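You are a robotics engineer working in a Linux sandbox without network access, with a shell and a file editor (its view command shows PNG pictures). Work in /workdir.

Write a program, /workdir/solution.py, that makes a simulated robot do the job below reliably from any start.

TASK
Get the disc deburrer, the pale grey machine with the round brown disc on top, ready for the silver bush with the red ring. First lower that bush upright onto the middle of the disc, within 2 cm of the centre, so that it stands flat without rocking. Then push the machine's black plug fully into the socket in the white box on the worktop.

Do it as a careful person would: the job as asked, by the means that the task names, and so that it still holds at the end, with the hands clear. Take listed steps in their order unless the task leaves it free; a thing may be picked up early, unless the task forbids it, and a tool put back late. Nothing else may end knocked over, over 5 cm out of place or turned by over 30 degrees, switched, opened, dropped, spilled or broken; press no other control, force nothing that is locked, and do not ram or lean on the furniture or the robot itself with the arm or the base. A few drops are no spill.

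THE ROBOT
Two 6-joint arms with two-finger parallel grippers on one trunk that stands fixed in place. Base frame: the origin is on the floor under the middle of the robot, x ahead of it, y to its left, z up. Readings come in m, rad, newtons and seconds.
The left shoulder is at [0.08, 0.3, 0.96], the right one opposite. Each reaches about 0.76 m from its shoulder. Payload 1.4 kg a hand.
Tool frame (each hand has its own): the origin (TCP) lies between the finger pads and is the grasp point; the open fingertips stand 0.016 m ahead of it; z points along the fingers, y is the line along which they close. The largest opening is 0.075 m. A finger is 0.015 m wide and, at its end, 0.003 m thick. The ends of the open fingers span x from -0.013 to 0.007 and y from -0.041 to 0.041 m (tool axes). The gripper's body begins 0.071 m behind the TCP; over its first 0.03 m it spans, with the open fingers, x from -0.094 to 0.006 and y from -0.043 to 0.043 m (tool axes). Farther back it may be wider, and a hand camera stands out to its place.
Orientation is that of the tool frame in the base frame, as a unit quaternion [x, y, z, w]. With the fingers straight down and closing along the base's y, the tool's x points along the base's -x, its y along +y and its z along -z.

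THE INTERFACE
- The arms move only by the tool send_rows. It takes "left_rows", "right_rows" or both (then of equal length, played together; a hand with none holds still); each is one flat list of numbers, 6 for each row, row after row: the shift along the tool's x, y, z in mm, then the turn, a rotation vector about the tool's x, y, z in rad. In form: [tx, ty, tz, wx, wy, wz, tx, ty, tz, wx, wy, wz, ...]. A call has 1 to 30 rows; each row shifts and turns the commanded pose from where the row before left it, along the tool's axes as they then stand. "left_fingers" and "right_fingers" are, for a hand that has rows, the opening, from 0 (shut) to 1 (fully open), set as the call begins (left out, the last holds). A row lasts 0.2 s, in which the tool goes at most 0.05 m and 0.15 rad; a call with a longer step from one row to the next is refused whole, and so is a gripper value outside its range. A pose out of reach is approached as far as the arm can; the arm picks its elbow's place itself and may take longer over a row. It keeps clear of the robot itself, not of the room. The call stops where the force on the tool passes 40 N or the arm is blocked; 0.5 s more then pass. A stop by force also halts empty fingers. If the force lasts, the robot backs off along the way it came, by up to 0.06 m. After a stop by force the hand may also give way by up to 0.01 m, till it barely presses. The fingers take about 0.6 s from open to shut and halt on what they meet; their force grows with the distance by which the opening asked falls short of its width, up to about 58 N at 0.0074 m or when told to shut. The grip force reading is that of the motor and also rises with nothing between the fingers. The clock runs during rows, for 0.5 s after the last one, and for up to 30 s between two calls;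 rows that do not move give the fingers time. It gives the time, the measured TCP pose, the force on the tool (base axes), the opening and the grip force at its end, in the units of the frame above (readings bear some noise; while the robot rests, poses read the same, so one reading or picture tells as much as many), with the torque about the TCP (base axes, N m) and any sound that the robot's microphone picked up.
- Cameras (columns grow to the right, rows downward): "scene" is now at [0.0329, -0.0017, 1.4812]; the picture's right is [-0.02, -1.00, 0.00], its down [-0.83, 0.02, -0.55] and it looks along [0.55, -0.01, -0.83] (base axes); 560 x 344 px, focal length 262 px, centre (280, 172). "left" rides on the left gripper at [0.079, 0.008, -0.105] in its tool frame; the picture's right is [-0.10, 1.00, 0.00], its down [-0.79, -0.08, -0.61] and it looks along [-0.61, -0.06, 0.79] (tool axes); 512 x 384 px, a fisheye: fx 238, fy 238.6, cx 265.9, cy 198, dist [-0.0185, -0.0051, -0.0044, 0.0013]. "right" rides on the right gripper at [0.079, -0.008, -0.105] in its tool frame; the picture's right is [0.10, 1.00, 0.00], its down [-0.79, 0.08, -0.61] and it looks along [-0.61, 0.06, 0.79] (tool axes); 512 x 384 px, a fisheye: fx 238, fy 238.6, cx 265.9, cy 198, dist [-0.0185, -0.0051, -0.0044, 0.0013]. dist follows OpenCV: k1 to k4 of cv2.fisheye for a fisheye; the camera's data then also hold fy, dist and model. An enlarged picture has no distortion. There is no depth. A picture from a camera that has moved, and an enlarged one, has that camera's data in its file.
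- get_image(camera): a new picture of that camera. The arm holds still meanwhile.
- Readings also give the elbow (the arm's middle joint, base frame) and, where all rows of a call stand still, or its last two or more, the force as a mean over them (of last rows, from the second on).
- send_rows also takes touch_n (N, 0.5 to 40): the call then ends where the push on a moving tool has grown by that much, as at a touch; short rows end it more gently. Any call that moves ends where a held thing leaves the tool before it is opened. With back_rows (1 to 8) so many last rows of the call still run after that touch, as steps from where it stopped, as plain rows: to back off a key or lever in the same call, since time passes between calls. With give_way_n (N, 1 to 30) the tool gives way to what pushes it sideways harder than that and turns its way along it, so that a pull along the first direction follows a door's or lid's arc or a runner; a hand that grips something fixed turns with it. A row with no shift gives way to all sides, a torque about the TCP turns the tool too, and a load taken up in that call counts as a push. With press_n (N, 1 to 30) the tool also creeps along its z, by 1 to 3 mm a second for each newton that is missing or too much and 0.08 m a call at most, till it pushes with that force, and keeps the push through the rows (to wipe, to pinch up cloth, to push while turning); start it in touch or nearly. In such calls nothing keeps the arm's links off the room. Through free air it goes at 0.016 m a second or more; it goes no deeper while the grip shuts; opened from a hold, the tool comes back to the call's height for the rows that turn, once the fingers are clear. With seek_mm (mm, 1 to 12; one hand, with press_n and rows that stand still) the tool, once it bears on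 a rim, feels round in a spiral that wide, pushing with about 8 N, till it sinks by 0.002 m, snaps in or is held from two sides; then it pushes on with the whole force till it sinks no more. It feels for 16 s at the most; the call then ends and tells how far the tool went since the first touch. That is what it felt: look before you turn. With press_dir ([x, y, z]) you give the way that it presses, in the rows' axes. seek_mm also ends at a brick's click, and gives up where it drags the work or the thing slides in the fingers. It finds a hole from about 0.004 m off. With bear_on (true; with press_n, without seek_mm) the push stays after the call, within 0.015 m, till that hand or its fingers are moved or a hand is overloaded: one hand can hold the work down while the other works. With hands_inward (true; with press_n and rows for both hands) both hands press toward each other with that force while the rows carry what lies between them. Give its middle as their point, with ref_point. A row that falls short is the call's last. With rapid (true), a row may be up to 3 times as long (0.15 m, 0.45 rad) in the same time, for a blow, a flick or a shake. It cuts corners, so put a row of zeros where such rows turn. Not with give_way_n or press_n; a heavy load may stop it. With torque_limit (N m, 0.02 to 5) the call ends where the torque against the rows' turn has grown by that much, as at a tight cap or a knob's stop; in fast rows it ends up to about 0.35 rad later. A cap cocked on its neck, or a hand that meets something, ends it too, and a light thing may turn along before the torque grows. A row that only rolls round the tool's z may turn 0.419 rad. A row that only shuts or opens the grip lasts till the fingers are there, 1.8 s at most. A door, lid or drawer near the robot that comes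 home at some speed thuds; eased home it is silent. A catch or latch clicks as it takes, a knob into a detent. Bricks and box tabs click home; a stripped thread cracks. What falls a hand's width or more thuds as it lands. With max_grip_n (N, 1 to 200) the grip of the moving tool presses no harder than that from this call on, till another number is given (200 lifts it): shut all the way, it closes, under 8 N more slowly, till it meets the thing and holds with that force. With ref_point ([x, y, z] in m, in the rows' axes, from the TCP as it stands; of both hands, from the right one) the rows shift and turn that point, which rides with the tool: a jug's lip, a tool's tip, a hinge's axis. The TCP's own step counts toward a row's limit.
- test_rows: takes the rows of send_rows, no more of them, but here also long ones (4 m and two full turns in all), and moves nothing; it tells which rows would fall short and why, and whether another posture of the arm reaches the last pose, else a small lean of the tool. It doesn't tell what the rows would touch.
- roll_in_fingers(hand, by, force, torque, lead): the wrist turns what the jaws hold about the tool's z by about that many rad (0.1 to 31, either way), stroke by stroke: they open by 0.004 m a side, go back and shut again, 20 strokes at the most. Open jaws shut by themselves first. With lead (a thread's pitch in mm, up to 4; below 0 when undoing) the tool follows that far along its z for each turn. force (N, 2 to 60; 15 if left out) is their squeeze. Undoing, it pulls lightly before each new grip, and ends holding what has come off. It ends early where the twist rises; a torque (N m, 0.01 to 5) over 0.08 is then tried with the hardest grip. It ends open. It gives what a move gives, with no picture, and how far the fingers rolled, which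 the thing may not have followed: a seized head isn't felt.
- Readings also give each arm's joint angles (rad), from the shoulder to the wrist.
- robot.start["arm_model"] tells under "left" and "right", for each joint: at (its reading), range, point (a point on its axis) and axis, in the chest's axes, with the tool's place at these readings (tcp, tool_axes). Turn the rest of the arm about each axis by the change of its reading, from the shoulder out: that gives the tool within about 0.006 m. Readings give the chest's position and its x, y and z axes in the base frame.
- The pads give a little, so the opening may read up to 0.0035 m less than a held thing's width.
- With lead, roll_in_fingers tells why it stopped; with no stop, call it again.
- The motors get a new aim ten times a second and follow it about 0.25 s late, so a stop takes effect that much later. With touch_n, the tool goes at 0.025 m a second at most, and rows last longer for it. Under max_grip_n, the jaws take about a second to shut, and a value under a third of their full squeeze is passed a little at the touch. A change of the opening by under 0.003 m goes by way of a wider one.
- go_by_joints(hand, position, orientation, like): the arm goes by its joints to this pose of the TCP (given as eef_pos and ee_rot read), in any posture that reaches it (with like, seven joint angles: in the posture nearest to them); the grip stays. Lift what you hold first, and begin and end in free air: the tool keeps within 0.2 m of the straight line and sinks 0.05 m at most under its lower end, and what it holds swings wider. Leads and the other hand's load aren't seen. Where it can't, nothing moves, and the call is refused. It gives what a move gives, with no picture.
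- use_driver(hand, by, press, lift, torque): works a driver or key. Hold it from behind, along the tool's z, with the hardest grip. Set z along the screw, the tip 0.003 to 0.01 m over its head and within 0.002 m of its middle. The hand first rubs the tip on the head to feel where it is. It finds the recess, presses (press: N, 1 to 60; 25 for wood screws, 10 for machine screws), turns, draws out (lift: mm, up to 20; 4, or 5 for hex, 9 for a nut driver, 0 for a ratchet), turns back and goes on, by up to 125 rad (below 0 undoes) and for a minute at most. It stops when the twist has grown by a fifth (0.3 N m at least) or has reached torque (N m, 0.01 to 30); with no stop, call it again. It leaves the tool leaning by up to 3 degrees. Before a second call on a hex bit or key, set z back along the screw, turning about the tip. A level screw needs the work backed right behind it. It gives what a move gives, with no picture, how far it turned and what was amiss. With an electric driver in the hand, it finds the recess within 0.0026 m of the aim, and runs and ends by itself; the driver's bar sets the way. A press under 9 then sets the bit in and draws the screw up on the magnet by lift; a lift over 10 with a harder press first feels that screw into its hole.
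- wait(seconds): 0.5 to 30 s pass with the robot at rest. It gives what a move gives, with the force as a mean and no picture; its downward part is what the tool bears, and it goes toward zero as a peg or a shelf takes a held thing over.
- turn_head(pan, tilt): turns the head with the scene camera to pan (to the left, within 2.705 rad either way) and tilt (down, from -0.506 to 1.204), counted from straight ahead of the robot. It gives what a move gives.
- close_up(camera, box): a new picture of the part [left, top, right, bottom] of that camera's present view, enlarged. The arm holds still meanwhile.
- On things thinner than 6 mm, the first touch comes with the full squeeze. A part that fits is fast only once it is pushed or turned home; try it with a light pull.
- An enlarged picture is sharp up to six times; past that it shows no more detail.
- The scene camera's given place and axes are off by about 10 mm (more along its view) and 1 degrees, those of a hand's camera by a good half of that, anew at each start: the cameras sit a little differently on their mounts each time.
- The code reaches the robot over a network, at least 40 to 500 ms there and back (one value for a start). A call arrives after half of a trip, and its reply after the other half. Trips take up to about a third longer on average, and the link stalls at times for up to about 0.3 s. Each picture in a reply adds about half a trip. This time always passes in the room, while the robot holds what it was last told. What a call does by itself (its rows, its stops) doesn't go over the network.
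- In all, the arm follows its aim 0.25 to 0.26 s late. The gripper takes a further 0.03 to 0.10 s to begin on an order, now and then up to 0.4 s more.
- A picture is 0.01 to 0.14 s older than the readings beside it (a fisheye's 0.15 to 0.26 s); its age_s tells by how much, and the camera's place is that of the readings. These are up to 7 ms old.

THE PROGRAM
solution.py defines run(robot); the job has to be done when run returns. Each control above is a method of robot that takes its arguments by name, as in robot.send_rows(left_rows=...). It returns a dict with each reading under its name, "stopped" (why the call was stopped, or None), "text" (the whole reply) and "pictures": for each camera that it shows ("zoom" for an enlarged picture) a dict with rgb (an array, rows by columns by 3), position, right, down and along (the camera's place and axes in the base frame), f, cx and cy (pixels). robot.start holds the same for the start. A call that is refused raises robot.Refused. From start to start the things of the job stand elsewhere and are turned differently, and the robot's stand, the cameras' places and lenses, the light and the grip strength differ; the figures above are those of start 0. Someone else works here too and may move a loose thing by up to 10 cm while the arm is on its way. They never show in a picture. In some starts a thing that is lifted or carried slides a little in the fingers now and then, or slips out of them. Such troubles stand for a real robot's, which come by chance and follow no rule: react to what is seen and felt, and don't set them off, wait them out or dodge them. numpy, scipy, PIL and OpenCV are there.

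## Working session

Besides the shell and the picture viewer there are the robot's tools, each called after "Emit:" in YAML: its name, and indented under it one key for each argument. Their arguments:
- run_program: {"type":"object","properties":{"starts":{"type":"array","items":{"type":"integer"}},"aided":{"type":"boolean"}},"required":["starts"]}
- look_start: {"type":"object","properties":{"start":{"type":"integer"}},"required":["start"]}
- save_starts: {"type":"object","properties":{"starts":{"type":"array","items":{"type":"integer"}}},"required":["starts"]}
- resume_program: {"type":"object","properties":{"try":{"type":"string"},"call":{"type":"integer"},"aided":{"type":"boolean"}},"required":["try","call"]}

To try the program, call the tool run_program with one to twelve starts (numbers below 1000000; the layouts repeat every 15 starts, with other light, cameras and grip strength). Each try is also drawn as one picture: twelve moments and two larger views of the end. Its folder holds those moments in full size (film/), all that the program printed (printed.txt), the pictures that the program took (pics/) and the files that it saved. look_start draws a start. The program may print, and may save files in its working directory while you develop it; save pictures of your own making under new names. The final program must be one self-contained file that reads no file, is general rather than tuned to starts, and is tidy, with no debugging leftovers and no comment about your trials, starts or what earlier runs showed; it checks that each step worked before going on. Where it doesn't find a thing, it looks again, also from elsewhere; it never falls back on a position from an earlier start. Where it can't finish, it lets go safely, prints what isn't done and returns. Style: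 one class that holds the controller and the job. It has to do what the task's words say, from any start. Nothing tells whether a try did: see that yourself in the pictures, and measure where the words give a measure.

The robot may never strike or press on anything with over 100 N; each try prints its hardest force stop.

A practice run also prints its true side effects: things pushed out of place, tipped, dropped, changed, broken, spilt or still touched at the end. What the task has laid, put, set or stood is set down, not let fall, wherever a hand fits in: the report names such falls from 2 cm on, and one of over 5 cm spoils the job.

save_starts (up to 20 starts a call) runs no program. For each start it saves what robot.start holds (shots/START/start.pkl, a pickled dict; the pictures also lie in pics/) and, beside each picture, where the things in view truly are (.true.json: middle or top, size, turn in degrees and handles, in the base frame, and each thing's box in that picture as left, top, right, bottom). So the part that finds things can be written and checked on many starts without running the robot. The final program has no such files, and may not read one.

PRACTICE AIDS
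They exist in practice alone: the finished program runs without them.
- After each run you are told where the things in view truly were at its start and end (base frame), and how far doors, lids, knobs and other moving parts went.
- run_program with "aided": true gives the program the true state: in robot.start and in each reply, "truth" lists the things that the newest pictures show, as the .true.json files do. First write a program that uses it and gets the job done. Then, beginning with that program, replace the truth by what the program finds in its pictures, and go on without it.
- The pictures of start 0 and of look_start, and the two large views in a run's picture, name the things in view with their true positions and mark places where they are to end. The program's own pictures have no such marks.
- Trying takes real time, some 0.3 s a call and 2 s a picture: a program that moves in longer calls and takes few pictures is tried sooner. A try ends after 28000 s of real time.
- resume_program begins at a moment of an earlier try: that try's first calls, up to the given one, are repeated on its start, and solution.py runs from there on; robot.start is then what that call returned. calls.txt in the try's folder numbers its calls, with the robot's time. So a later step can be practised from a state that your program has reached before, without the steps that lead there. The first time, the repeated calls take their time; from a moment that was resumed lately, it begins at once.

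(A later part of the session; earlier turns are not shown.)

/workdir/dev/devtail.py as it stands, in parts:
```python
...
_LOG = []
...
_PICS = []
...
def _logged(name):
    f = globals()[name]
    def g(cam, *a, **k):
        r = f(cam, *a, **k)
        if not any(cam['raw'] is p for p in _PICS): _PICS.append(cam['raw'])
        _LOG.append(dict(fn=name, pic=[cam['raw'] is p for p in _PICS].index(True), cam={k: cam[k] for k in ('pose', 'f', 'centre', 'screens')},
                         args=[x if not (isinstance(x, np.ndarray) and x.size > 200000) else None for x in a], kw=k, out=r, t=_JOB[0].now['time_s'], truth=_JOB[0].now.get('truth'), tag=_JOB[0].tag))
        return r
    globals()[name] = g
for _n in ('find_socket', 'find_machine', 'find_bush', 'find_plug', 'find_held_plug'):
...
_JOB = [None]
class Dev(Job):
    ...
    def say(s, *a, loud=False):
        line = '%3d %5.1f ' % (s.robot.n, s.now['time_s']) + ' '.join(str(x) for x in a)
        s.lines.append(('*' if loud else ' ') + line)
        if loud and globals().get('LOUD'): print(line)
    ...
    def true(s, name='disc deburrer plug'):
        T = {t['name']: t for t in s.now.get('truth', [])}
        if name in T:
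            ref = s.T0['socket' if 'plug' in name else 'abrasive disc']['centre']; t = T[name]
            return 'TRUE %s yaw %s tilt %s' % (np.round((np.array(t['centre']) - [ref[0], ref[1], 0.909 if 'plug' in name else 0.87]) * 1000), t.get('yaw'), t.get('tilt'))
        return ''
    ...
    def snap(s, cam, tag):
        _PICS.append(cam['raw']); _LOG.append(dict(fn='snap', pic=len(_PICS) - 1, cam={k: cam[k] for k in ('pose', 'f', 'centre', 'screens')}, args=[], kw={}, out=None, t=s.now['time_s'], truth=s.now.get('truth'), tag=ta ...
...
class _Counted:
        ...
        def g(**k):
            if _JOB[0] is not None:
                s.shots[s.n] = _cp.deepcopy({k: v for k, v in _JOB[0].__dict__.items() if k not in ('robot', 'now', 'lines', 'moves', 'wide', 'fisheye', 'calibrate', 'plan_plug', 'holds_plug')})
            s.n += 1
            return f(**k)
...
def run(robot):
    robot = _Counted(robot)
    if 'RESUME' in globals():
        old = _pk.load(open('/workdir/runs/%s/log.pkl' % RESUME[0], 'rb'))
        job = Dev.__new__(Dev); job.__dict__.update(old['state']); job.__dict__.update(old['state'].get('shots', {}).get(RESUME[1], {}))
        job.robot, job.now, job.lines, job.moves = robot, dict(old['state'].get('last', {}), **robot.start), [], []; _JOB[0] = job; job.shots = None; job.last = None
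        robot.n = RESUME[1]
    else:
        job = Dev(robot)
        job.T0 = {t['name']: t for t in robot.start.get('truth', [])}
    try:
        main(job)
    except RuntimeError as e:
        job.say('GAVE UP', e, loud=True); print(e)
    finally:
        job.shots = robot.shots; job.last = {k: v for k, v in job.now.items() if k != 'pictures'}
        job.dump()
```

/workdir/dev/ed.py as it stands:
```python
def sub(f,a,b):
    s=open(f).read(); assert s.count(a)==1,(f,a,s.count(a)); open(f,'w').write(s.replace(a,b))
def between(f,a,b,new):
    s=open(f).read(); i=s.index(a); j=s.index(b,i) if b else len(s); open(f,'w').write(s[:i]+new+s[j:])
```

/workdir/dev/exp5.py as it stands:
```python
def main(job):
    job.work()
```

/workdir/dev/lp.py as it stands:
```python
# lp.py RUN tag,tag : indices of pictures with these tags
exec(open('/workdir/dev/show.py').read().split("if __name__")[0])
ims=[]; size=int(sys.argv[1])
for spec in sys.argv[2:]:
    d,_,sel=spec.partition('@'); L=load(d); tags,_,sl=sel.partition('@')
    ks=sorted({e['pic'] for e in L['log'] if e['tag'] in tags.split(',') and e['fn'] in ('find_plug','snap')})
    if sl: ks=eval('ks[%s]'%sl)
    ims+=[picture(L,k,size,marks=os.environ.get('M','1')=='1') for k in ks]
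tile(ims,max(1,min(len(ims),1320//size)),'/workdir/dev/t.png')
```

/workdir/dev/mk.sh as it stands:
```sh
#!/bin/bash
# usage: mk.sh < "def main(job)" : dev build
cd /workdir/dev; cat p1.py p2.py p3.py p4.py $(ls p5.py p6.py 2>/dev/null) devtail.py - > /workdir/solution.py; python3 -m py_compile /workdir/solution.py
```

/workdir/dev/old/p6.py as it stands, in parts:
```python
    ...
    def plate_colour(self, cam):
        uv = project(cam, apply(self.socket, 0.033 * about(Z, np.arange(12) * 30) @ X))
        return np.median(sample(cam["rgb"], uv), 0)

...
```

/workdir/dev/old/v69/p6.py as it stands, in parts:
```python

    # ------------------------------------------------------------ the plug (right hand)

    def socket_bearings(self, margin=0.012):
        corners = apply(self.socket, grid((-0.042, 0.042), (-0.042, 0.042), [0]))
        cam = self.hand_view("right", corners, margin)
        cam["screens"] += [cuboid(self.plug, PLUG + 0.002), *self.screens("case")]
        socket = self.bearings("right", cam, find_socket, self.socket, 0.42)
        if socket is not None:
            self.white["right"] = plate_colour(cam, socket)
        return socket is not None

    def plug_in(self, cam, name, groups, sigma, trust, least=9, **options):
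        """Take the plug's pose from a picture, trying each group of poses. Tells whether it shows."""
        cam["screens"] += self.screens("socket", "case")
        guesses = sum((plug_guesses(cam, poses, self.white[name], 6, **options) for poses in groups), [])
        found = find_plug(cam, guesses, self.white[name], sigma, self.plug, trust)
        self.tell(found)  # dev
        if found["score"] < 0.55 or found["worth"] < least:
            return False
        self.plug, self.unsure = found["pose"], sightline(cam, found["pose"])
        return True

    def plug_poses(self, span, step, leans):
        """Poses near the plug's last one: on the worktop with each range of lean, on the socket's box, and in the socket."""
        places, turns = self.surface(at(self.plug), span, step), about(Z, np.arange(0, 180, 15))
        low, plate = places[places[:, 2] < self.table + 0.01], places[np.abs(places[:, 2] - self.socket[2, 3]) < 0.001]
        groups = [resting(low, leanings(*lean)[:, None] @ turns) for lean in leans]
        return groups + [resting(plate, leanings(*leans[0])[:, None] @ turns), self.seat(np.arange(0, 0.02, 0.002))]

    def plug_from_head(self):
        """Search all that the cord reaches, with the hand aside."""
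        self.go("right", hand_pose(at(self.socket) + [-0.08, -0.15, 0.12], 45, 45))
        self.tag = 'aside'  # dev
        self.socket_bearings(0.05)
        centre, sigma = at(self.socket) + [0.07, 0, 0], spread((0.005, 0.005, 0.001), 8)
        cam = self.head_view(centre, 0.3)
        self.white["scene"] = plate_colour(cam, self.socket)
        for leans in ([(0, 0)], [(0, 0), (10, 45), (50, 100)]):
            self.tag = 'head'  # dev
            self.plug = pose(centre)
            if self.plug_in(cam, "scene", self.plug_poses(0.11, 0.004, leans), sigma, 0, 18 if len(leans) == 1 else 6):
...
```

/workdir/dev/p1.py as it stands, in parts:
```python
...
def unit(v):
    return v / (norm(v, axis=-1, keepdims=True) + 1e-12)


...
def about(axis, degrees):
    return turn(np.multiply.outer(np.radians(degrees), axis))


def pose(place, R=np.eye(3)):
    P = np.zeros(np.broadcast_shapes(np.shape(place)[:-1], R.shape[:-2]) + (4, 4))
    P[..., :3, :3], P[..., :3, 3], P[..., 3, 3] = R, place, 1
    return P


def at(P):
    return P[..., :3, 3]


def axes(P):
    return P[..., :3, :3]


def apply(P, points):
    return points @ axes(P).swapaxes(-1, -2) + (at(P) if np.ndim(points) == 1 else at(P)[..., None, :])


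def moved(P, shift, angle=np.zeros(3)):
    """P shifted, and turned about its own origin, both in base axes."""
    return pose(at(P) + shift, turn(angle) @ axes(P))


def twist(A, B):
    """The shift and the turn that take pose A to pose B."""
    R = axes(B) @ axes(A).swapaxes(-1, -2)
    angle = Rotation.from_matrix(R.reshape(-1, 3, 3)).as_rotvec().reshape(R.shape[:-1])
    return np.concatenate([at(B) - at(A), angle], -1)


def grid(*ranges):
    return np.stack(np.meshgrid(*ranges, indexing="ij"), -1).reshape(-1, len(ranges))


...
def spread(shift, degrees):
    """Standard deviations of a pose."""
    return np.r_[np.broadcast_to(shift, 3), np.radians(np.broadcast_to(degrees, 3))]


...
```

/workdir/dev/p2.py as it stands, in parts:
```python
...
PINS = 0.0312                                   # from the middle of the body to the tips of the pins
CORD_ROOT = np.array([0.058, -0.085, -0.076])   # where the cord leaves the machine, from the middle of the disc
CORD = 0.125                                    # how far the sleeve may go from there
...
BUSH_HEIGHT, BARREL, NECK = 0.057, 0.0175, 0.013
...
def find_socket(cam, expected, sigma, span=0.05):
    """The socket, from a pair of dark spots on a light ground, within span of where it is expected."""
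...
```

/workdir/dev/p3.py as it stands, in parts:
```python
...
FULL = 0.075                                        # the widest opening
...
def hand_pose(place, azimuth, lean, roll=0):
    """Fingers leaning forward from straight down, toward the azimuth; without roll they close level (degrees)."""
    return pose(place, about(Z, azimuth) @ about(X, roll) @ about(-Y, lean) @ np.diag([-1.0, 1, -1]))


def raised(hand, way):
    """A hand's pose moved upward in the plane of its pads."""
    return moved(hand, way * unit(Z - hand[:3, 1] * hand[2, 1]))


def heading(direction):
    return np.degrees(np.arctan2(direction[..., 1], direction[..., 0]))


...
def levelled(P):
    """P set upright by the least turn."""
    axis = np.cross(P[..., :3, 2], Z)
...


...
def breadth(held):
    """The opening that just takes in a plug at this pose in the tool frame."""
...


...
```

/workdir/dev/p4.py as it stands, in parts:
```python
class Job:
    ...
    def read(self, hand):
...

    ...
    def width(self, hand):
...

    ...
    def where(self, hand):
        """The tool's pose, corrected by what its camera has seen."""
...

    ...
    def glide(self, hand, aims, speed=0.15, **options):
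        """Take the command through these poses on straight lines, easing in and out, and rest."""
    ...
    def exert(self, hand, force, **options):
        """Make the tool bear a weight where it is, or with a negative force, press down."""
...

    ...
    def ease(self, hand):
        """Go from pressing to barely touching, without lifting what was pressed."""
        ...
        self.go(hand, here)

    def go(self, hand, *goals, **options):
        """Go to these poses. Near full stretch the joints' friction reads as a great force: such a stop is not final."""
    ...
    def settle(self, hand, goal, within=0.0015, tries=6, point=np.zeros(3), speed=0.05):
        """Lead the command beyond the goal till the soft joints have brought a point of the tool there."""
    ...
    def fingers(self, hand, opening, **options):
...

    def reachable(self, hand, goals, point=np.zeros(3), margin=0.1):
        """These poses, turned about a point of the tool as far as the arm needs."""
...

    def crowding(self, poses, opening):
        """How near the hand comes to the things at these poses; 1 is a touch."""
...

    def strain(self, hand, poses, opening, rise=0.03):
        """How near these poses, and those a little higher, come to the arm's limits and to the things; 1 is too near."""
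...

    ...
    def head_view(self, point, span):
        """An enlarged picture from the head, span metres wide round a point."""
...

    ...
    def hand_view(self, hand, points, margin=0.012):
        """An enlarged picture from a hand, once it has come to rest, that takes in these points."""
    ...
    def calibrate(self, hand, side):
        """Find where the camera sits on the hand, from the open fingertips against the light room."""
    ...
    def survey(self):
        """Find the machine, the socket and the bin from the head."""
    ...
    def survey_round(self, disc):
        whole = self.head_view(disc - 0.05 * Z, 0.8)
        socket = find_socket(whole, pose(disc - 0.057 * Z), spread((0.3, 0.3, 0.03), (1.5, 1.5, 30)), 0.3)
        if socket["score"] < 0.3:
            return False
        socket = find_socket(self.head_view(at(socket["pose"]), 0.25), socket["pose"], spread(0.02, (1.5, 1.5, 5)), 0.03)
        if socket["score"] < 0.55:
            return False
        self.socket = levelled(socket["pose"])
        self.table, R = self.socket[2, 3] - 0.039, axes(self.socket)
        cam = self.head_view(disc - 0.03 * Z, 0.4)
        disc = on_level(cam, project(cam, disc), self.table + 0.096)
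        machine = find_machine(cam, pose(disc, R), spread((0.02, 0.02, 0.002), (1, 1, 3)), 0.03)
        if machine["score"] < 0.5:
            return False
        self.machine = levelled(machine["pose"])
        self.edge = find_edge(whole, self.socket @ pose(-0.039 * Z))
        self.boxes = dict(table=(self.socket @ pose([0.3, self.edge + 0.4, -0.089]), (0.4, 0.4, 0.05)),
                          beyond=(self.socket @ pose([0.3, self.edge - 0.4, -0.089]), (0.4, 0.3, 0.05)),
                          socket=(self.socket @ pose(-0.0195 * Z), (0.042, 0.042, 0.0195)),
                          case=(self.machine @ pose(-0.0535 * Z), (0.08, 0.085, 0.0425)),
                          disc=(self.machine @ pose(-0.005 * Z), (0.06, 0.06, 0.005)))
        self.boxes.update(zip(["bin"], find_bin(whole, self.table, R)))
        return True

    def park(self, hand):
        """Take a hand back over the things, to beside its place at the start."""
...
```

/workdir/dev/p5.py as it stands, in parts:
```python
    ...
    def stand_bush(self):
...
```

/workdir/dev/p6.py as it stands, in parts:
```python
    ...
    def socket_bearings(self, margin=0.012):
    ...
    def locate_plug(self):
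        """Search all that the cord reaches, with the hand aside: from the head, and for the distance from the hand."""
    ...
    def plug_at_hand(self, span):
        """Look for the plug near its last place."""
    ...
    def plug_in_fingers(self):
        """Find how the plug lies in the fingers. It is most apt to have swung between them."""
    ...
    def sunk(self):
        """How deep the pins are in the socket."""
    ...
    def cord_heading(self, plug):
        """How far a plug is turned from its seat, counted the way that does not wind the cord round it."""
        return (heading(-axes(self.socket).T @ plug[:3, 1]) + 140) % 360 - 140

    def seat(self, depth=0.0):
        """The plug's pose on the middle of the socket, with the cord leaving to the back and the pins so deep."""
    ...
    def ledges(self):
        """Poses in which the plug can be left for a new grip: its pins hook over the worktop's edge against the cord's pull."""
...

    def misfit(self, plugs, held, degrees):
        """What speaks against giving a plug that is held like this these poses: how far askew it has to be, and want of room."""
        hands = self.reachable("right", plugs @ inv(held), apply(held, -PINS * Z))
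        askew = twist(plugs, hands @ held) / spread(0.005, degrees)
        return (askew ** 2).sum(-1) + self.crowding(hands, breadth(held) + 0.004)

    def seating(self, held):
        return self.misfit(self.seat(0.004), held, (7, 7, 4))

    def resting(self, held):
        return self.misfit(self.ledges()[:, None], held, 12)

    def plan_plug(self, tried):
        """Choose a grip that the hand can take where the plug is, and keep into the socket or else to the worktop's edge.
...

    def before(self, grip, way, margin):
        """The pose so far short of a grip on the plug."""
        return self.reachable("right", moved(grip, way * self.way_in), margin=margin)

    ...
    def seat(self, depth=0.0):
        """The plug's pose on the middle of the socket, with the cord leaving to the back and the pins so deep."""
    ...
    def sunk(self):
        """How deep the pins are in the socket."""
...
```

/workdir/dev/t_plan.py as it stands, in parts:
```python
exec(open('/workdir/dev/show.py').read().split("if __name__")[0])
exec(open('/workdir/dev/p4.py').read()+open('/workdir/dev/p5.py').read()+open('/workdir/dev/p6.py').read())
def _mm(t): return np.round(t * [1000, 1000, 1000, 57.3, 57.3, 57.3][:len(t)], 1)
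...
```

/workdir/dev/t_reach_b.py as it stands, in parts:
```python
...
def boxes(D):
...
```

```bash
cd /workdir/dev; cat > /tmp/e1.py <<'EOF'
import sys; sys.path.insert(0,'/workdir/dev')
from ed import *
f='/workdir/dev/p6.py'
sub(f,'''        return (heading(-axes(self.socket).T @ plug[:3, 1]) + 140) % 360 - 140
''','''        return (heading(-levelled(plug)[..., :3, 1] @ axes(self.socket)) + 140) % 360 - 140
''')
between(f,'    def misfit(self','    def resting(self','''    def misfit(self, plugs, held, degrees):
        """What speaks against giving a plug that is held like this these poses: how far askew it has to be, want of room,
        and a hand that would have to turn the wrong way round."""
        hands = self.reachable("right", plugs @ inv(held), apply(held, -PINS * Z))
        askew = twist(plugs, hands @ held) / spread(0.005, degrees)
        azimuth = (heading(hands[..., :3, 1]) + 90) % 360 - 180 + self.cord_heading(self.plug) - self.cord_heading(plugs)
        return (askew ** 2).sum(-1) + self.crowding(hands, breadth(held) + 0.004) + 50 * (np.abs(azimuth) > 180)

    def seating(self, held):
        return self.misfit(self.seat(0.006), held, (7, 7, 4))

''')
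between(f,'    def before(self, grip',None,'''    # ------------------------------------------------------------ the plug (right hand)

    def before(self, grip, way, margin):
        """The pose so far short of a grip on the plug."""
        return self.reachable("right", moved(grip, way * self.way_in), margin=margin)

    def take_plug(self, tried):
        """Grip and lift the plug. Tells whether the fingers hold it."""
        grip, opening = self.plan_plug(tried)
        for _ in range(3):
            here, planned, hover = self.where("right"), grip, self.before(grip, 0.05, 0.25)
            above = moved(here, max(0, hover[2, 3] - here[2, 3]) * Z)
            self.go("right", self.reachable("right", above, margin=0.25), hover, opening=opening)
            self.settle("right", hover, (0.003, 0.003, 0.006), 2)
            self.tag = 'hover'  # dev
            if not self.plug_at_hand(0.024):
                return False
            grip, opening = self.plan_plug(tried)
            if norm(twist(planned, grip) / spread(0.02, 20)) < 1:
                break
        tried.append(grip)
        self.fingers("right", opening)
        self.settle("right", self.before(grip, 0.025, 0.18), (0.002, 0.002, 0.004), 3)
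        self.plug_stood = self.plug
        self.tag = 'low'  # dev
        if self.plug_at_hand(0.008) and norm(twist(self.plug_stood, self.plug) / spread(0.01, 15)) > 1:
            return False
        grip = moved(grip, at(self.plug) - at(self.plug_stood))
        self.settle("right", self.before(grip, 0.012, 0.1), (0.0015, 0.0015, 0.004), 4)
        self.settle("right", self.before(grip, 0, 0.05), (0.0015, 0.0015, 0.002), 4)
        if norm(at(self.where("right")) - at(grip)) > 0.006:
            self.say('short', _mm(at(self.where("right")) - at(grip)), self.true(), loud=True); self.snap(self.hand_view("right", at(self.plug), 0.05), 'at')  # dev
            return False
        self.say('at', _mm(at(self.where("right")) - at(grip)), self.true(), loud=True); self.snap(self.hand_view("right", at(self.plug), 0.05), 'at')  # dev
        self.fingers("right", 0)
        self.say('width %.1f for %.1f' % (1000 * self.width("right"), 1000 * breadth(self.plug_held)), self.true(), loud=True)  # dev
        if not self.holds_plug():
            return False
        self.tag = 'lifted'  # dev
        self.go("right", self.before(grip, 0.05, 0.2), speed=0.06)
        self.plug_in_fingers()
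        return self.holds_plug()

    def holds_plug(self):
        return 0.03 < self.width("right") < 0.061

    def holding(self, plug):
        """The hand's pose that gives the held plug this pose, or as nearly as the arm can."""
        return self.reachable("right", plug @ inv(self.plug_held), apply(self.plug_held, -PINS * Z), 0.08)

    def aloft(self, plug):
        """A pose of the plug above this one, where the cord hangs free of the socket's box and is not yet taut."""
        plug = moved(plug, (self.socket[2, 3] + PINS + 0.035 - plug[2, 3]) * Z)
        cord = apply(plug, -0.033 * Y) - apply(self.machine, CORD_ROOT)
        return moved(plug, -unit(cord) * max(0, norm(cord) - CORD))

    def hold_at(self, goal, within, tries):
        """Bring the held plug's pins to a pose."""
        self.settle("right", self.holding(goal), within, tries, apply(self.plug_held, -PINS * Z))

    def carry_plug(self, goal, way):
        """Take the held plug up, round and across, and down along a way to a little short of a pose."""
        start, end = self.where("right") @ self.plug_held, moved(goal, 0.02 * way)
        share, spin = np.linspace(0, 1, 4), self.cord_heading(goal) - self.cord_heading(start)
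        path = pose(at(start) + np.outer(share ** 2, at(goal) + 0.05 * way - at(start)), about(Z, share * spin) @ axes(levelled(start)))
        self.go("right", *[self.holding(self.aloft(P)) for P in path], self.holding(end), speed=0.1)
        if self.holds_plug():
            self.hold_at(moved(goal, 0.012 * way), (0.003, 0.003, 0.005), 3)

    def put_plug(self):
        """Put the held plug into the socket, or else down: at the worktop's edge for a better grip, or where it stood."""
        direct, rests = self.seating(self.plug_held[None])[0], self.resting(self.plug_held[None])[:, 0]
        self.say('seating %.2f resting %.2f' % (direct, rests.min()), loud=True)  # dev
        if direct < min(10, rests.min() + self.detour + 1):
            self.carry_plug(self.seat(), Z)
            self.tag = 'over'  # dev
            if self.plug_in_fingers() and self.insert():
                return
        if self.holds_plug():
            rests, self.detour = self.resting(self.plug_held[None])[:, 0], self.detour + 3
            goal, way = (self.ledges()[rests.argmin()], unit(Z - 0.3 * self.socket[:3, 1])) if rests.min() < 8 else (self.plug_stood, self.way_in)
            self.carry_plug(goal, way)
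            self.tag = 'ledge'  # dev
            self.plug_in_fingers()
            self.hold_at(moved(goal, 0.002 * Z), (0.003, 0.003, 0.003), 3)
            self.say('stand', self.true(), loud=True)  # dev

    def push(self, force):
        """Press the held plug down with a little twist to and fro, ease off and look. Tells whether it is still held."""
        self.exert("right", -force, speed=0.05)
        pins = pose(apply(self.read("right") @ self.plug_held, -PINS * Z))
        self.glide("right", pins @ pose(0 * Z, about(Z, np.array([5, -5, 0]))) @ inv(pins) @ self.aim["right"], 0.05)
        self.ease("right")
        self.tag = 'pushed'  # dev
        seen = self.plug_in_fingers()
        self.say('pushed', force, _mm(self.pins()), 'sunk %.1f' % (1000 * self.sunk()), self.true(), loud=True)  # dev
        return seen

    def insert(self):
        """Feel for the holes, each time allowing for where the pins came down before. Tells whether they are in."""
        allowance = 0 * X
        for _ in range(10):
            self.hold_at(moved(self.seat(), allowance + 0.005 * Z), (0.0015, 0.0015, 0.003), 4)
            self.tag = 'aim'  # dev
            if not self.plug_in_fingers():
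                return False
            self.hold_at(moved(self.seat(), allowance + 0.003 * Z), (0.001, 0.001, 0.003), 5)
            self.say('aimed', _mm(apply(self.where('right') @ self.plug_held, -PINS * Z) - at(self.socket)), self.true(), loud=True)  # dev
            self.glide("right", [moved(self.aim["right"], -0.005 * Z)], 0.02)
            if not self.push(10) or 0.0015 < self.sunk() < 0.006 and not self.push(16):
                return False
            if self.sunk() > 0.004:
                return True
            allowance = np.clip(allowance - 0.7 * self.pins([2]), -0.006, 0.006)
            self.exert("right", 0)
            self.glide("right", [moved(self.aim["right"], 0.006 * Z)], 0.03)
        return False

    def press_home(self, force):
        """Push on the plug's back with the shut fingertips, gently at first and then briefly with this force."""
        tip, top = np.array([0.005, 0, 0.016]), apply(self.seat(self.sunk()), 0.012 * Z)
        azimuth, lean = grid(np.arange(-20, 41, 5), np.arange(10, 60, 5)).T
        poses = hand_pose(top, azimuth, lean) @ pose(-tip)
        goal = poses[np.argmin(self.strain("right", poses, 0.0) + (lean / 70) ** 2)]
        self.go("right", moved(goal, 0.025 * Z), speed=0.08, opening=0)
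        self.settle("right", moved(goal, 0.01 * Z), (0.003, 0.003, 0.005), 2, tip)
        self.socket_bearings()
        self.settle("right", moved(goal, 0.003 * Z), (0.0015, 0.0015, 0.004), 4, tip)
        self.glide("right", [moved(self.aim["right"], -0.006 * Z)], 0.03)
        if self.exert("right", -8) and self.exert("right", -16):
            self.say('tip', _mm(apply(self.where('right'), tip) - at(self.socket)), self.true(), loud=True)  # dev
            if (np.abs(apply(self.where("right"), tip) - at(self.socket)) < (0.011, 0.011, 0.037)).all():
                self.exert("right", -force, speed=0.24)
            self.say('pressed', self.now['right_ft_force'], _mm(apply(self.where('right'), tip) - at(self.socket)), self.true(), loud=True)  # dev
        self.force["right"] = 0.0
        self.go("right", self.reachable("right", moved(goal, 0.04 * Z)), speed=0.2)

    def step_back(self):
        """Let go of the plug, rise clear of it and see where it is."""
        self.fingers("right", min(FULL, max(0.05, self.width("right") + 0.014)))
        self.say('open', self.true(), loud=True)  # dev
        self.force["right"], here, seated = 0.0, self.where("right"), self.sunk() > 0.002
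        self.go("right", self.reachable("right", raised(here, max(0.01, self.socket[2, 3] + 0.075 - here[2, 3])), margin=0.2), speed=0.1)
        if seated:
            self.go("right", self.reachable("right", hand_pose(at(self.socket) + [-0.01, 0, 0.08], 10, 35), margin=0.2), speed=0.1, opening=0.06)
            self.tag = 'left'  # dev
        if not (seated and self.plug_at_hand(0.008) and self.sunk() > 0.002):
            self.locate_plug()

    def plug_up(self):
        self.calibrate("right", -1)
        self.locate_plug()
        tried, forces = [], [42, 38, 32]
        for _ in range(9):
            if self.sunk() > 0.002 and forces:
                self.press_home(forces.pop())
            elif self.take_plug(tried):
                self.put_plug()
            self.step_back()
            self.say('sunk %.1f' % (1000 * self.sunk()), self.true(), loud=True)  # dev
            if self.sunk() > (0.015 if self.snapped else 0.018):
                self.say('DONE', self.true(), loud=True)  # dev
                return
        raise RuntimeError("the plug is not in its socket")

    def work(self):
        self.survey()
        self.stand_bush()
        self.park("left")
        self.plug_up()
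        self.park("right")
''')
f='/workdir/dev/p4.py'
sub(f,'''        socket = find_socket(self.head_view(at(socket["pose"]), 0.25), socket["pose"], spread(0.02, (1.5, 1.5, 5)), 0.03)
        if socket["score"] < 0.55:
            return False
        self.socket = levelled(socket["pose"])
''','''        cam = self.head_view(at(socket["pose"]), 0.25)
        socket = find_socket(cam, socket["pose"], spread(0.02, (1.5, 1.5, 5)), 0.03)
        if socket["score"] < 0.55:
            return False
        self.socket, self.white["scene"] = levelled(socket["pose"]), plate_colour(cam, socket["pose"])
''')
f='/workdir/dev/devtail.py'
between(f,'    def g(cam, *a, **k):','    globals()[name] = g','''    def g(cams, *a, **k):
        r = f(cams, *a, **k)
        for n, cam in enumerate(cams if isinstance(cams, list) else [cams]):
            if not any(cam['raw'] is p for p in _PICS): _PICS.append(cam['raw'])
            o = r[0] if isinstance(r, list) else r
            if isinstance(r, list) and o['pose'] is not None: o = dict(o, pose=moved(o['pose'], o['shifts'][n]), joint=o['pose'])
            _LOG.append(dict(fn=name, pic=[cam['raw'] is p for p in _PICS].index(True), cam={k: cam[k] for k in ('pose', 'f', 'centre', 'screens', 'white', 'doubt') if k in cam}, view=n, views=len(cams) if isinstance(cams, list) else 1,
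                         args=[x if not (isinstance(x, np.ndarray) and x.size > 200000) else None for x in a], kw=k, out=o, t=_JOB[0].now['time_s'], truth=_JOB[0].now.get('truth'), tag=_JOB[0].tag,
                         hand=(_JOB[0].where('right'), _JOB[0].width('right')), socket=getattr(_JOB[0], 'socket', None)))
        return r
''')
EOF
python3 /tmp/e1.py; bash mk.sh < exp5.py; OMP_NUM_THREADS=1 python3 t_plan.py 0 14 11 8 5 5h
```

```text
 14 plan e 193 kind (270, 0) lean 10 yaw 6 roll 10 az 110 open 65 slant 0.2 gap 9.3 pads 1.0 seat 0.6 cost 2.70 [25.9 -0.   7. ]
  0 plan e -91 kind (90, 0) lean 35 yaw -0 roll -15 az -2 open 54 slant 0.3 gap -3.9 pads 1.7 seat 0.1 cost 5.41 [-23.4   0.   11.1]
 11 plan e 122 kind (0, -32) lean 25 yaw 0 roll 5 az 121 open 56 slant 0.6 gap 4.6 pads 1.9 seat 1.2 cost 4.10 [ 4.  10.4  6.3]
  8 plan e 137 kind (0, 0) lean 5 yaw -6 roll 10 az 132 open 59 slant 0.2 gap 8.2 pads 0.4 seat 0.3 cost 2.09 [-0.  16.1 10.6]
 5h plan e 90 kind (-41, 0) lean 35 yaw -0 roll 10 az 49 open 72 slant 0.1 gap 3.2 pads 1.8 seat 1.4 cost 5.35 [ 3.6  4.1 15.1]
  5 plan e 141 kind (233, 0) lean 45 yaw -0 roll -0 az 14 open 72 slant 0.0 gap 14.3 pads 1.5 ledge 4.3 cost 5.96 [ 2.4 -1.8 12.8]
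time 17.6
```

```bash
cd /workdir/dev; cat > exp_p.py <<'EOF'
def main(job):
    job.survey()
    job.boxes["bush"] = (job.machine @ pose(BUSH_HEIGHT / 2 * Z), (BARREL, BARREL, BUSH_HEIGHT / 2))
    job.plug_up()
    job.park("right")
EOF
bash mk.sh < exp_p.py
```

```text
(no output)
```

Emit:
run_program:
  starts: [0,14,11]
  aided: true

```text
start 0: the program crashed; ended at 43 s after 16 calls; force stops 0; side effects: none; picture: runs/070_start0/film.png
truly, at the start (base frame, m): red-ringed short bush middle [0.512, 0.123, 0.899], turned 118.0 degrees; abrasive disc middle [0.597, 0.0, 0.961], turned to 0.0 degrees (shut 0.0, open 360.0); disc deburrer plug middle [0.632, -0.117, 0.891], turned -1.0 degrees; socket middle [0.557, -0.147, 0.898], turned 90.0 degrees; reject bin middle [0.64, 0.26, 0.915], turned 90.0 degrees; disc deburrer cord middle [0.642, -0.142, 0.889]; suction head middle [0.595, -0.53, 0.89], turned 90.0 degrees; vent button middle [0.595, -0.53, 0.922], slid to -0.0 (shut 0.0, open 0.003); machined bush middle [0.8, -0.142, 0.902], turned 90.0 degrees; finished part carrier middle [0.8, -0.11, 0.876], turned 90.0 degrees
truly, at the end (base frame, m): red-ringed short bush middle [0.512, 0.123, 0.899], turned 118.0 degrees; abrasive disc middle [0.597, 0.0, 0.961], turned to 0.0 degrees (shut 0.0, open 360.0); disc deburrer plug middle [0.632, -0.117, 0.891], turned -1.0 degrees; socket middle [0.557, -0.147, 0.898], turned 90.0 degrees; disc deburrer cord middle [0.642, -0.142, 0.889]; reject bin middle [0.64, 0.26, 0.915], turned 90.0 degrees; suction head middle [0.595, -0.53, 0.89], turned 90.0 degrees; machined bush middle [0.8, -0.142, 0.902], turned 90.0 degrees; finished part carrier middle [0.8, -0.11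, 0.876], turned 90.0 degrees; square cover plate middle [0.876, -0.31, 0.871], turned 86.0 degrees; machined bush middle [0.868, -0.142, 0.902], turned 90.0 degrees; square cover plate middle [0.878, -0.415, 0.871], turned 91.0 degrees; machined bush middle [0.868, -0.077, 0.902], turned 90.0 degrees
truly, parts that move: abrasive disc turns from 0 (shut) to 360 (open) degrees: 0 at the start, 0 to 0 on the way, 0 at the end; vent button slides from 0 (shut) to 3 (open) mm: -0 at the start, -0 to -0 on the way, -0 at the end
Traceback (most recent call last):
  File "solution.py", line 1552, in run
    main(job)
    ~~~~^^^^^
  File "solution.py", line 1561, in main
    job.plug_up()
    ~~~~~~~~~~~^^
  File "solution.py", line 1439, in plug_up
    self.locate_plug()
    ~~~~~~~~~~~~~~~~^^
  File "solution.py", line 1182, in locate_plug
    if self.plug_in(cams, [found["pose"] for found in fits] + deepened(head, cams[0], fits, 0.06), spread(0.005, 8), 0, 12):
       ~~~~~~~~~~~~^^^^^^^^^^^^^^^^^^^^^^^^^^^^^^^^^^^^^^^^^^^^^^^^^^^^^^^^^^^^^^^^^^^^^^^^^^^^^^^^^^^^^^^^^^^^^^^^^^^^^^^^
  File "solution.py", line 1150, in plug_in
    found = find_plug(cams, guesses, sigma, self.plug, trust)[0]
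            ~~~~~~~~~^^^^^^^^^^^^^^^^^^^^^^^^^^^^^^^^^^^^^^^^
  File "solution.py", line 1477, in g
    if not any(cam['raw'] is p for p in _PICS): _PICS.append(cam['raw'])
           ~~~^^^^^^^^^^^^^^^^^^^^^^^^^^^^^^^^
  File "solution.py", line 1477, in <genexpr>
    if not any(cam['raw'] is p for p in _PICS): _PICS.append(cam['raw'])
               ~~~^^^^^^^
TypeError: tuple indices must be integers or slices, not str

start 14: the program crashed; ended at 43 s after 16 calls; force stops 0; side effects: none; picture: runs/070_start14/film.png
truly, at the start (base frame, m): red-ringed short bush middle [0.5, 0.163, 0.899], turned 71.0 degrees; abrasive disc middle [0.547, 0.0, 0.961], turned to 0.0 degrees (shut 0.0, open 360.0); disc deburrer plug middle [0.594, -0.179, 0.891], turned -77.0 degrees; socket middle [0.507, -0.147, 0.898], turned 90.0 degrees; disc deburrer cord middle [0.583, -0.143, 0.89]; suction head middle [0.545, -0.53, 0.89], turned 90.0 degrees; vent button middle [0.545, -0.53, 0.922], slid to -0.0 (shut 0.0, open 0.003); reject bin middle [0.59, 0.26, 0.915], turned 90.0 degrees; machined bush middle [0.75, -0.142, 0.902], turned 90.0 degrees; finished part carrier middle [0.75, -0.11, 0.876], turned 90.0 degrees; square cover plate middle [0.826, -0.31, 0.871], turned 86.0 degrees; square cover plate middle [0.828, -0.415, 0.871], turned 91.0 degrees; black nest plate middle [0.449, -0.737, 0.8], turned 90.0 degrees; machined bush middle [0.818, -0.142, 0.902], turned 90.0 degrees
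truly, at the end (base frame, m): red-ringed short bush middle [0.5, 0.163, 0.899], turned 71.0 degrees; abrasive disc middle [0.547, 0.0, 0.961], turned to 0.0 degrees (shut 0.0, open 360.0); disc deburrer plug middle [0.594, -0.179, 0.891], turned -77.0 degrees; socket middle [0.507, -0.147, 0.898], turned 90.0 degrees; disc deburrer cord middle [0.583, -0.143, 0.89]; reject bin middle [0.59, 0.26, 0.915], turned 90.0 degrees; suction head middle [0.545, -0.53, 0.89], turned 90.0 degrees; machined bush middle [0.75, -0.142, 0.902], turned 90.0 degrees; finished part carrier middle [0.75, -0.11, 0.876], turned 90.0 degrees; square cover plate middle [0.826, -0.31, 0.871], turned 86.0 degrees; machined bush middle [0.818, -0.142, 0.902], turned 90.0 degrees; machined bush middle [0.818, -0.077, 0.902], turned 90.0 degrees; square cover plate middle [0.828, -0.415, 0.871], turned 91.0 degrees
truly, parts that move: abrasive disc turns from 0 (shut) to 360 (open) degrees: 0 at the start, 0 to 0 on the way, 0 at the end; vent button slides from 0 (shut) to 3 (open) mm: -0 at the start, -0 to -0 on the way, -0 at the end
Traceback (most recent call last):
  File "solution.py", line 1552, in run
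    main(job)
    ~~~~^^^^^
  File "solution.py", line 1561, in main
    job.plug_up()
    ~~~~~~~~~~~^^
  File "solution.py", line 1439, in plug_up
    self.locate_plug()
    ~~~~~~~~~~~~~~~~^^
  File "solution.py", line 1182, in locate_plug
    if self.plug_in(cams, [found["pose"] for found in fits] + deepened(head, cams[0], fits, 0.06), spread(0.005, 8), 0, 12):
       ~~~~~~~~~~~~^^^^^^^^^^^^^^^^^^^^^^^^^^^^^^^^^^^^^^^^^^^^^^^^^^^^^^^^^^^^^^^^^^^^^^^^^^^^^^^^^^^^^^^^^^^^^^^^^^^^^^^^
  File "solution.py", line 1150, in plug_in
    found = find_plug(cams, guesses, sigma, self.plug, trust)[0]
            ~~~~~~~~~^^^^^^^^^^^^^^^^^^^^^^^^^^^^^^^^^^^^^^^^
  File "solution.py", line 1477, in g
    if not any(cam['raw'] is p for p in _PICS): _PICS.append(cam['raw'])
           ~~~^^^^^^^^^^^^^^^^^^^^^^^^^^^^^^^^
  File "solution.py", line 1477, in <genexpr>
    if not any(cam['raw'] is p for p in _PICS): _PICS.append(cam['raw'])
               ~~~^^^^^^^
TypeError: tuple indices must be integers or slices, not str

start 11: the program crashed; ended at 45 s after 16 calls; force stops 0; side effects: none; picture: runs/070_start11/film.png
truly, at the start (base frame, m): red-ringed short bush middle [0.511, 0.219, 0.899], turned 3.0 degrees; abrasive disc middle [0.597, 0.0, 0.961], turned to 0.0 degrees (shut 0.0, open 360.0); disc deburrer plug middle [0.666, -0.121, 0.891], turned -148.0 degrees; socket middle [0.557, -0.147, 0.898], turned 90.0 degrees; reject bin middle [0.64, 0.26, 0.915], turned 90.0 degrees; suction head middle [0.595, -0.53, 0.89], turned 90.0 degrees; disc deburrer cord middle [0.642, -0.119, 0.892]; vent button middle [0.595, -0.53, 0.922], slid to -0.0 (shut 0.0, open 0.003); machined bush middle [0.8, -0.142, 0.902], turned 90.0 degrees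; finished part carrier middle [0.8, -0.11, 0.876], turned 90.0 degrees
truly, at the end (base frame, m): red-ringed short bush middle [0.511, 0.219, 0.899], turned 3.0 degrees; abrasive disc middle [0.597, 0.0, 0.961], turned to 0.0 degrees (shut 0.0, open 360.0); disc deburrer plug middle [0.666, -0.121, 0.891], turned -148.0 degrees; socket middle [0.557, -0.147, 0.898], turned 90.0 degrees; reject bin middle [0.64, 0.26, 0.915], turned 90.0 degrees; disc deburrer cord middle [0.642, -0.119, 0.892]; suction head middle [0.595, -0.53, 0.89], turned 90.0 degrees; machined bush middle [0.8, -0.142, 0.902], turned 90.0 degrees; finished part carrier middle [0.8, -0.11, 0.876], turned 90.0 degrees; square cover plate middle [0.876, -0.31, 0.871], turned 86.0 degrees; machined bush middle [0.868, -0.142, 0.902], turned 90.0 degrees; square cover plate middle [0.878, -0.415, 0.871], turned 91.0 degrees; machined bush middle [0.868, -0.077, 0.902], turned 90.0 degrees
truly, parts that move: abrasive disc turns from 0 (shut) to 360 (open) degrees: 0 at the start, 0 to 0 on the way, 0 at the end; vent button slides from 0 (shut) to 3 (open) mm: -0 at the start, -0 to -0 on the way, -0 at the end
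Traceback (most recent call last):
  File "solution.py", line 1552, in run
    main(job)
    ~~~~^^^^^
  File "solution.py", line 1561, in main
    job.plug_up()
    ~~~~~~~~~~~^^
  File "solution.py", line 1439, in plug_up
    self.locate_plug()
    ~~~~~~~~~~~~~~~~^^
  File "solution.py", line 1182, in locate_plug
    if self.plug_in(cams, [found["pose"] for found in fits] + deepened(head, cams[0], fits, 0.06), spread(0.005, 8), 0, 12):
       ~~~~~~~~~~~~^^^^^^^^^^^^^^^^^^^^^^^^^^^^^^^^^^^^^^^^^^^^^^^^^^^^^^^^^^^^^^^^^^^^^^^^^^^^^^^^^^^^^^^^^^^^^^^^^^^^^^^^
  File "solution.py", line 1150, in plug_in
    found = find_plug(cams, guesses, sigma, self.plug, trust)[0]
            ~~~~~~~~~^^^^^^^^^^^^^^^^^^^^^^^^^^^^^^^^^^^^^^^^
  File "solution.py", line 1477, in g
    if not any(cam['raw'] is p for p in _PICS): _PICS.append(cam['raw'])
           ~~~^^^^^^^^^^^^^^^^^^^^^^^^^^^^^^^^
  File "solution.py", line 1477, in <genexpr>
    if not any(cam['raw'] is p for p in _PICS): _PICS.append(cam['raw'])
               ~~~^^^^^^^
TypeError: tuple indices must be integers or slices, not str
```

```bash
cd /workdir/dev; sed -i 's/isinstance(cams, list)/isinstance(cams, (list, tuple))/g' devtail.py; python3 - <<'EOF'
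import sys; sys.path.insert(0,'/workdir/dev')
from ed import *
sub('/workdir/dev/devtail.py','''        job.say('GAVE UP', e, loud=True); print(e)
''','''        job.say('GAVE UP', e, loud=True); print(e)
    except Exception as e:
        import traceback; tb = traceback.extract_tb(e.__traceback__)
        job.say('CRASH', repr(e), [(t.name, t.lineno) for t in tb[-4:]], loud=True); print('CRASH', repr(e))
''')
EOF
bash mk.sh < exp_p.py
```

```text
(no output)
```

Emit:
run_program:
  starts: [14]
  aided: true

```text
start 14: the program ran to its end; ended at 232 s after 61 calls; force stops 0; side effects: none; picture: runs/071_start14/film.png
truly, at the start (base frame, m): red-ringed short bush middle [0.5, 0.163, 0.899], turned 71.0 degrees; abrasive disc middle [0.547, 0.0, 0.961], turned to 0.0 degrees (shut 0.0, open 360.0); disc deburrer plug middle [0.594, -0.179, 0.891], turned -77.0 degrees; socket middle [0.507, -0.147, 0.898], turned 90.0 degrees; disc deburrer cord middle [0.583, -0.143, 0.89]; suction head middle [0.545, -0.53, 0.89], turned 90.0 degrees; vent button middle [0.545, -0.53, 0.922], slid to -0.0 (shut 0.0, open 0.003); reject bin middle [0.59, 0.26, 0.915], turned 90.0 degrees; machined bush middle [0.75, -0.142, 0.902], turned 90.0 degrees; finished part carrier middle [0.75, -0.11, 0.876], turned 90.0 degrees; square cover plate middle [0.826, -0.31, 0.871], turned 86.0 degrees; square cover plate middle [0.828, -0.415, 0.871], turned 91.0 degrees; black nest plate middle [0.449, -0.737, 0.8], turned 90.0 degrees; machined bush middle [0.818, -0.142, 0.902], turned 90.0 degrees
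truly, at the end (base frame, m): red-ringed short bush middle [0.5, 0.163, 0.899], turned 71.0 degrees; abrasive disc middle [0.547, 0.0, 0.961], turned to 0.0 degrees (shut 0.0, open 360.0); disc deburrer plug middle [0.586, -0.215, 0.866], turned -162.0 degrees; socket middle [0.507, -0.147, 0.898], turned 90.0 degrees; disc deburrer cord middle [0.589, -0.146, 0.888]; suction head middle [0.545, -0.53, 0.89], turned 90.0 degrees; reject bin middle [0.59, 0.26, 0.915], turned 90.0 degrees; machined bush middle [0.75, -0.142, 0.902], turned 90.0 degrees; finished part carrier middle [0.75, -0.11, 0.876], turned 90.0 degrees; square cover plate middle [0.826, -0.31, 0.871], turned 86.0 degrees; square cover plate middle [0.828, -0.415, 0.871], turned 91.0 degrees; machined bush middle [0.818, -0.142, 0.902], turned 90.0 degrees; machined bush middle [0.818, -0.077, 0.902], turned 90.0 degrees
truly, parts that move: abrasive disc turns from 0 (shut) to 360 (open) degrees: 0 at the start, 0 to 0 on the way, 0 at the end; vent button slides from 0 (shut) to 3 (open) mm: -0 at the start, -0 to -0 on the way, -0 at the end
the plug is not to be seen
```

```bash
cd /workdir/dev; cat ../runs/071_start14/lines.txt | cut -c1-190
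```

```text
  12  15.2 bearings right True 0.82 1.00 [ 14.2  21.9 -22.4  -1.6   1.9   1.5]
  14  15.2 plug head 0.83 0.92 w35 [ 86.7 -30.5 -16.7] yaw -75 tilt 10 TRUE [ 87. -32. -18.] yaw -77.0 tilt 7
  16  15.2 plug head2 0.67 0.97 w50 [ 87.9 -31.4 -18. ] yaw -77 tilt 8 TRUE [ 87. -32. -18.] yaw -77.0 tilt 7
* 16  15.2 plan e 193 kind (270, 0) lean 5 yaw 6 roll 5 az 109 open 64 slant 0.2 gap 5.7 pads 0.9 seat 0.4 cost 2.29 [24.6 -0.   8.5]
  18  68.4 settle right True 0 [-0.  -0.5  4.1  0.6 -0.5 -0.4] lead [ 0.8  0.5 -4.  -0.5  0.5  0.3]
  20  71.0 bearings right True 0.88 0.25 [-1.6 -4.2  1.6 -0.3  0.4  0.1]
  22  71.0 plug hover 0.62 0.83 w42 [ 87.5 -30.5 -19.1] yaw -76 tilt 11 TRUE [ 87. -32. -18.] yaw -77.0 tilt 7
* 22  71.0 plan e 193 kind (270, 0) lean 5 yaw 6 roll 5 az 108 open 64 slant 0.2 gap 6.9 pads 1.0 seat 0.4 cost 2.06 [22.4 -0.  10.7]
  26 102.8 settle right False 3 [ 0.5  0.2 -5.1  0.1  0.6 -0. ] lead [ 0.9 -0.2  4.2  0.3 -0.6  0.2]
  28 104.1 bearings right False 0.92 0.17 [0. 0. 0. 0. 0. 0.]
  30 104.1 plug low 0.59 0.67 w29 [ 87.4 -30.3 -19.4] yaw -76 tilt 13 TRUE [ 87. -32. -18.] yaw -77.0 tilt 7
  31 110.3 settle right True 1 [-1.3  0.1 -1.4  0.1  0.5  0.1] lead [ 1.8 -0.4  7.1  0.1 -1.1  0.1]
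  35 114.5 settle right False 4 [ 1.6 -1.9  4.9 -0.4 -0.6 -0.1] lead [ -2.6   1.5 -11.6  -0.    1.8  -0. ]
* 35 114.5 at [ 1.6 -1.9  4.9] TRUE [ 83. -69. -47.] yaw -162.0 tilt 34
* 38 117.5 width 0.0 for 39.4 TRUE [102. -68. -44.] yaw -148.0 tilt 27
* 39 119.3 open TRUE [ 85. -73. -47.] yaw -160.0 tilt 28
  43 130.7 bearings right True 0.82 1.00 [ 1.   1.1 -0.7  0.  -0.1  0.3]
  45 130.7 plug head 0.46 0.69 w2 [111.6  33.  -20.4] yaw 179 tilt 59 TRUE [ 79. -68. -43.] yaw -162.0 tilt 27
  47 130.7 plug head2 0.32 0.79 w-4 [112.9  30.1 -21.9] yaw -175 tilt 61 TRUE [ 79. -68. -43.] yaw -162.0 tilt 27
  50 167.0 bearings right True 0.79 0.90 [-0.2 -2.1 -1.8  0.1  0.  -0.2]
  52 167.0 plug head 0.48 0.63 w3 [112.4  30.3 -21.2] yaw -175 tilt 60 TRUE [ 79. -68. -43.] yaw -162.0 tilt 27
  54 167.0 plug head2 0.36 0.74 w-2 [110.9  31.9 -22.2] yaw -101 tilt 61 TRUE [ 79. -68. -43.] yaw -162.0 tilt 27
  57 202.7 bearings right True 0.76 0.93 [ 1.1  1.9  1.3  0.2 -0.2  0.1]
  59 202.7 plug head 0.46 0.68 w2 [111.7  33.2 -20.3] yaw 179 tilt 59 TRUE [ 79. -68. -43.] yaw -162.0 tilt 27
  61 202.7 plug head2 0.35 0.76 w-2 [110.9  33.1 -19.8] yaw 178 tilt 60 TRUE [ 79. -68. -43.] yaw -162.0 tilt 27
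* 61 202.7 GAVE UP the plug is not to be seen
```

```bash
cd /workdir/dev; M=1 python3 lp.py 330 '071_start14@head2,hover,low,at@:9'
```

```text
(no output)
```

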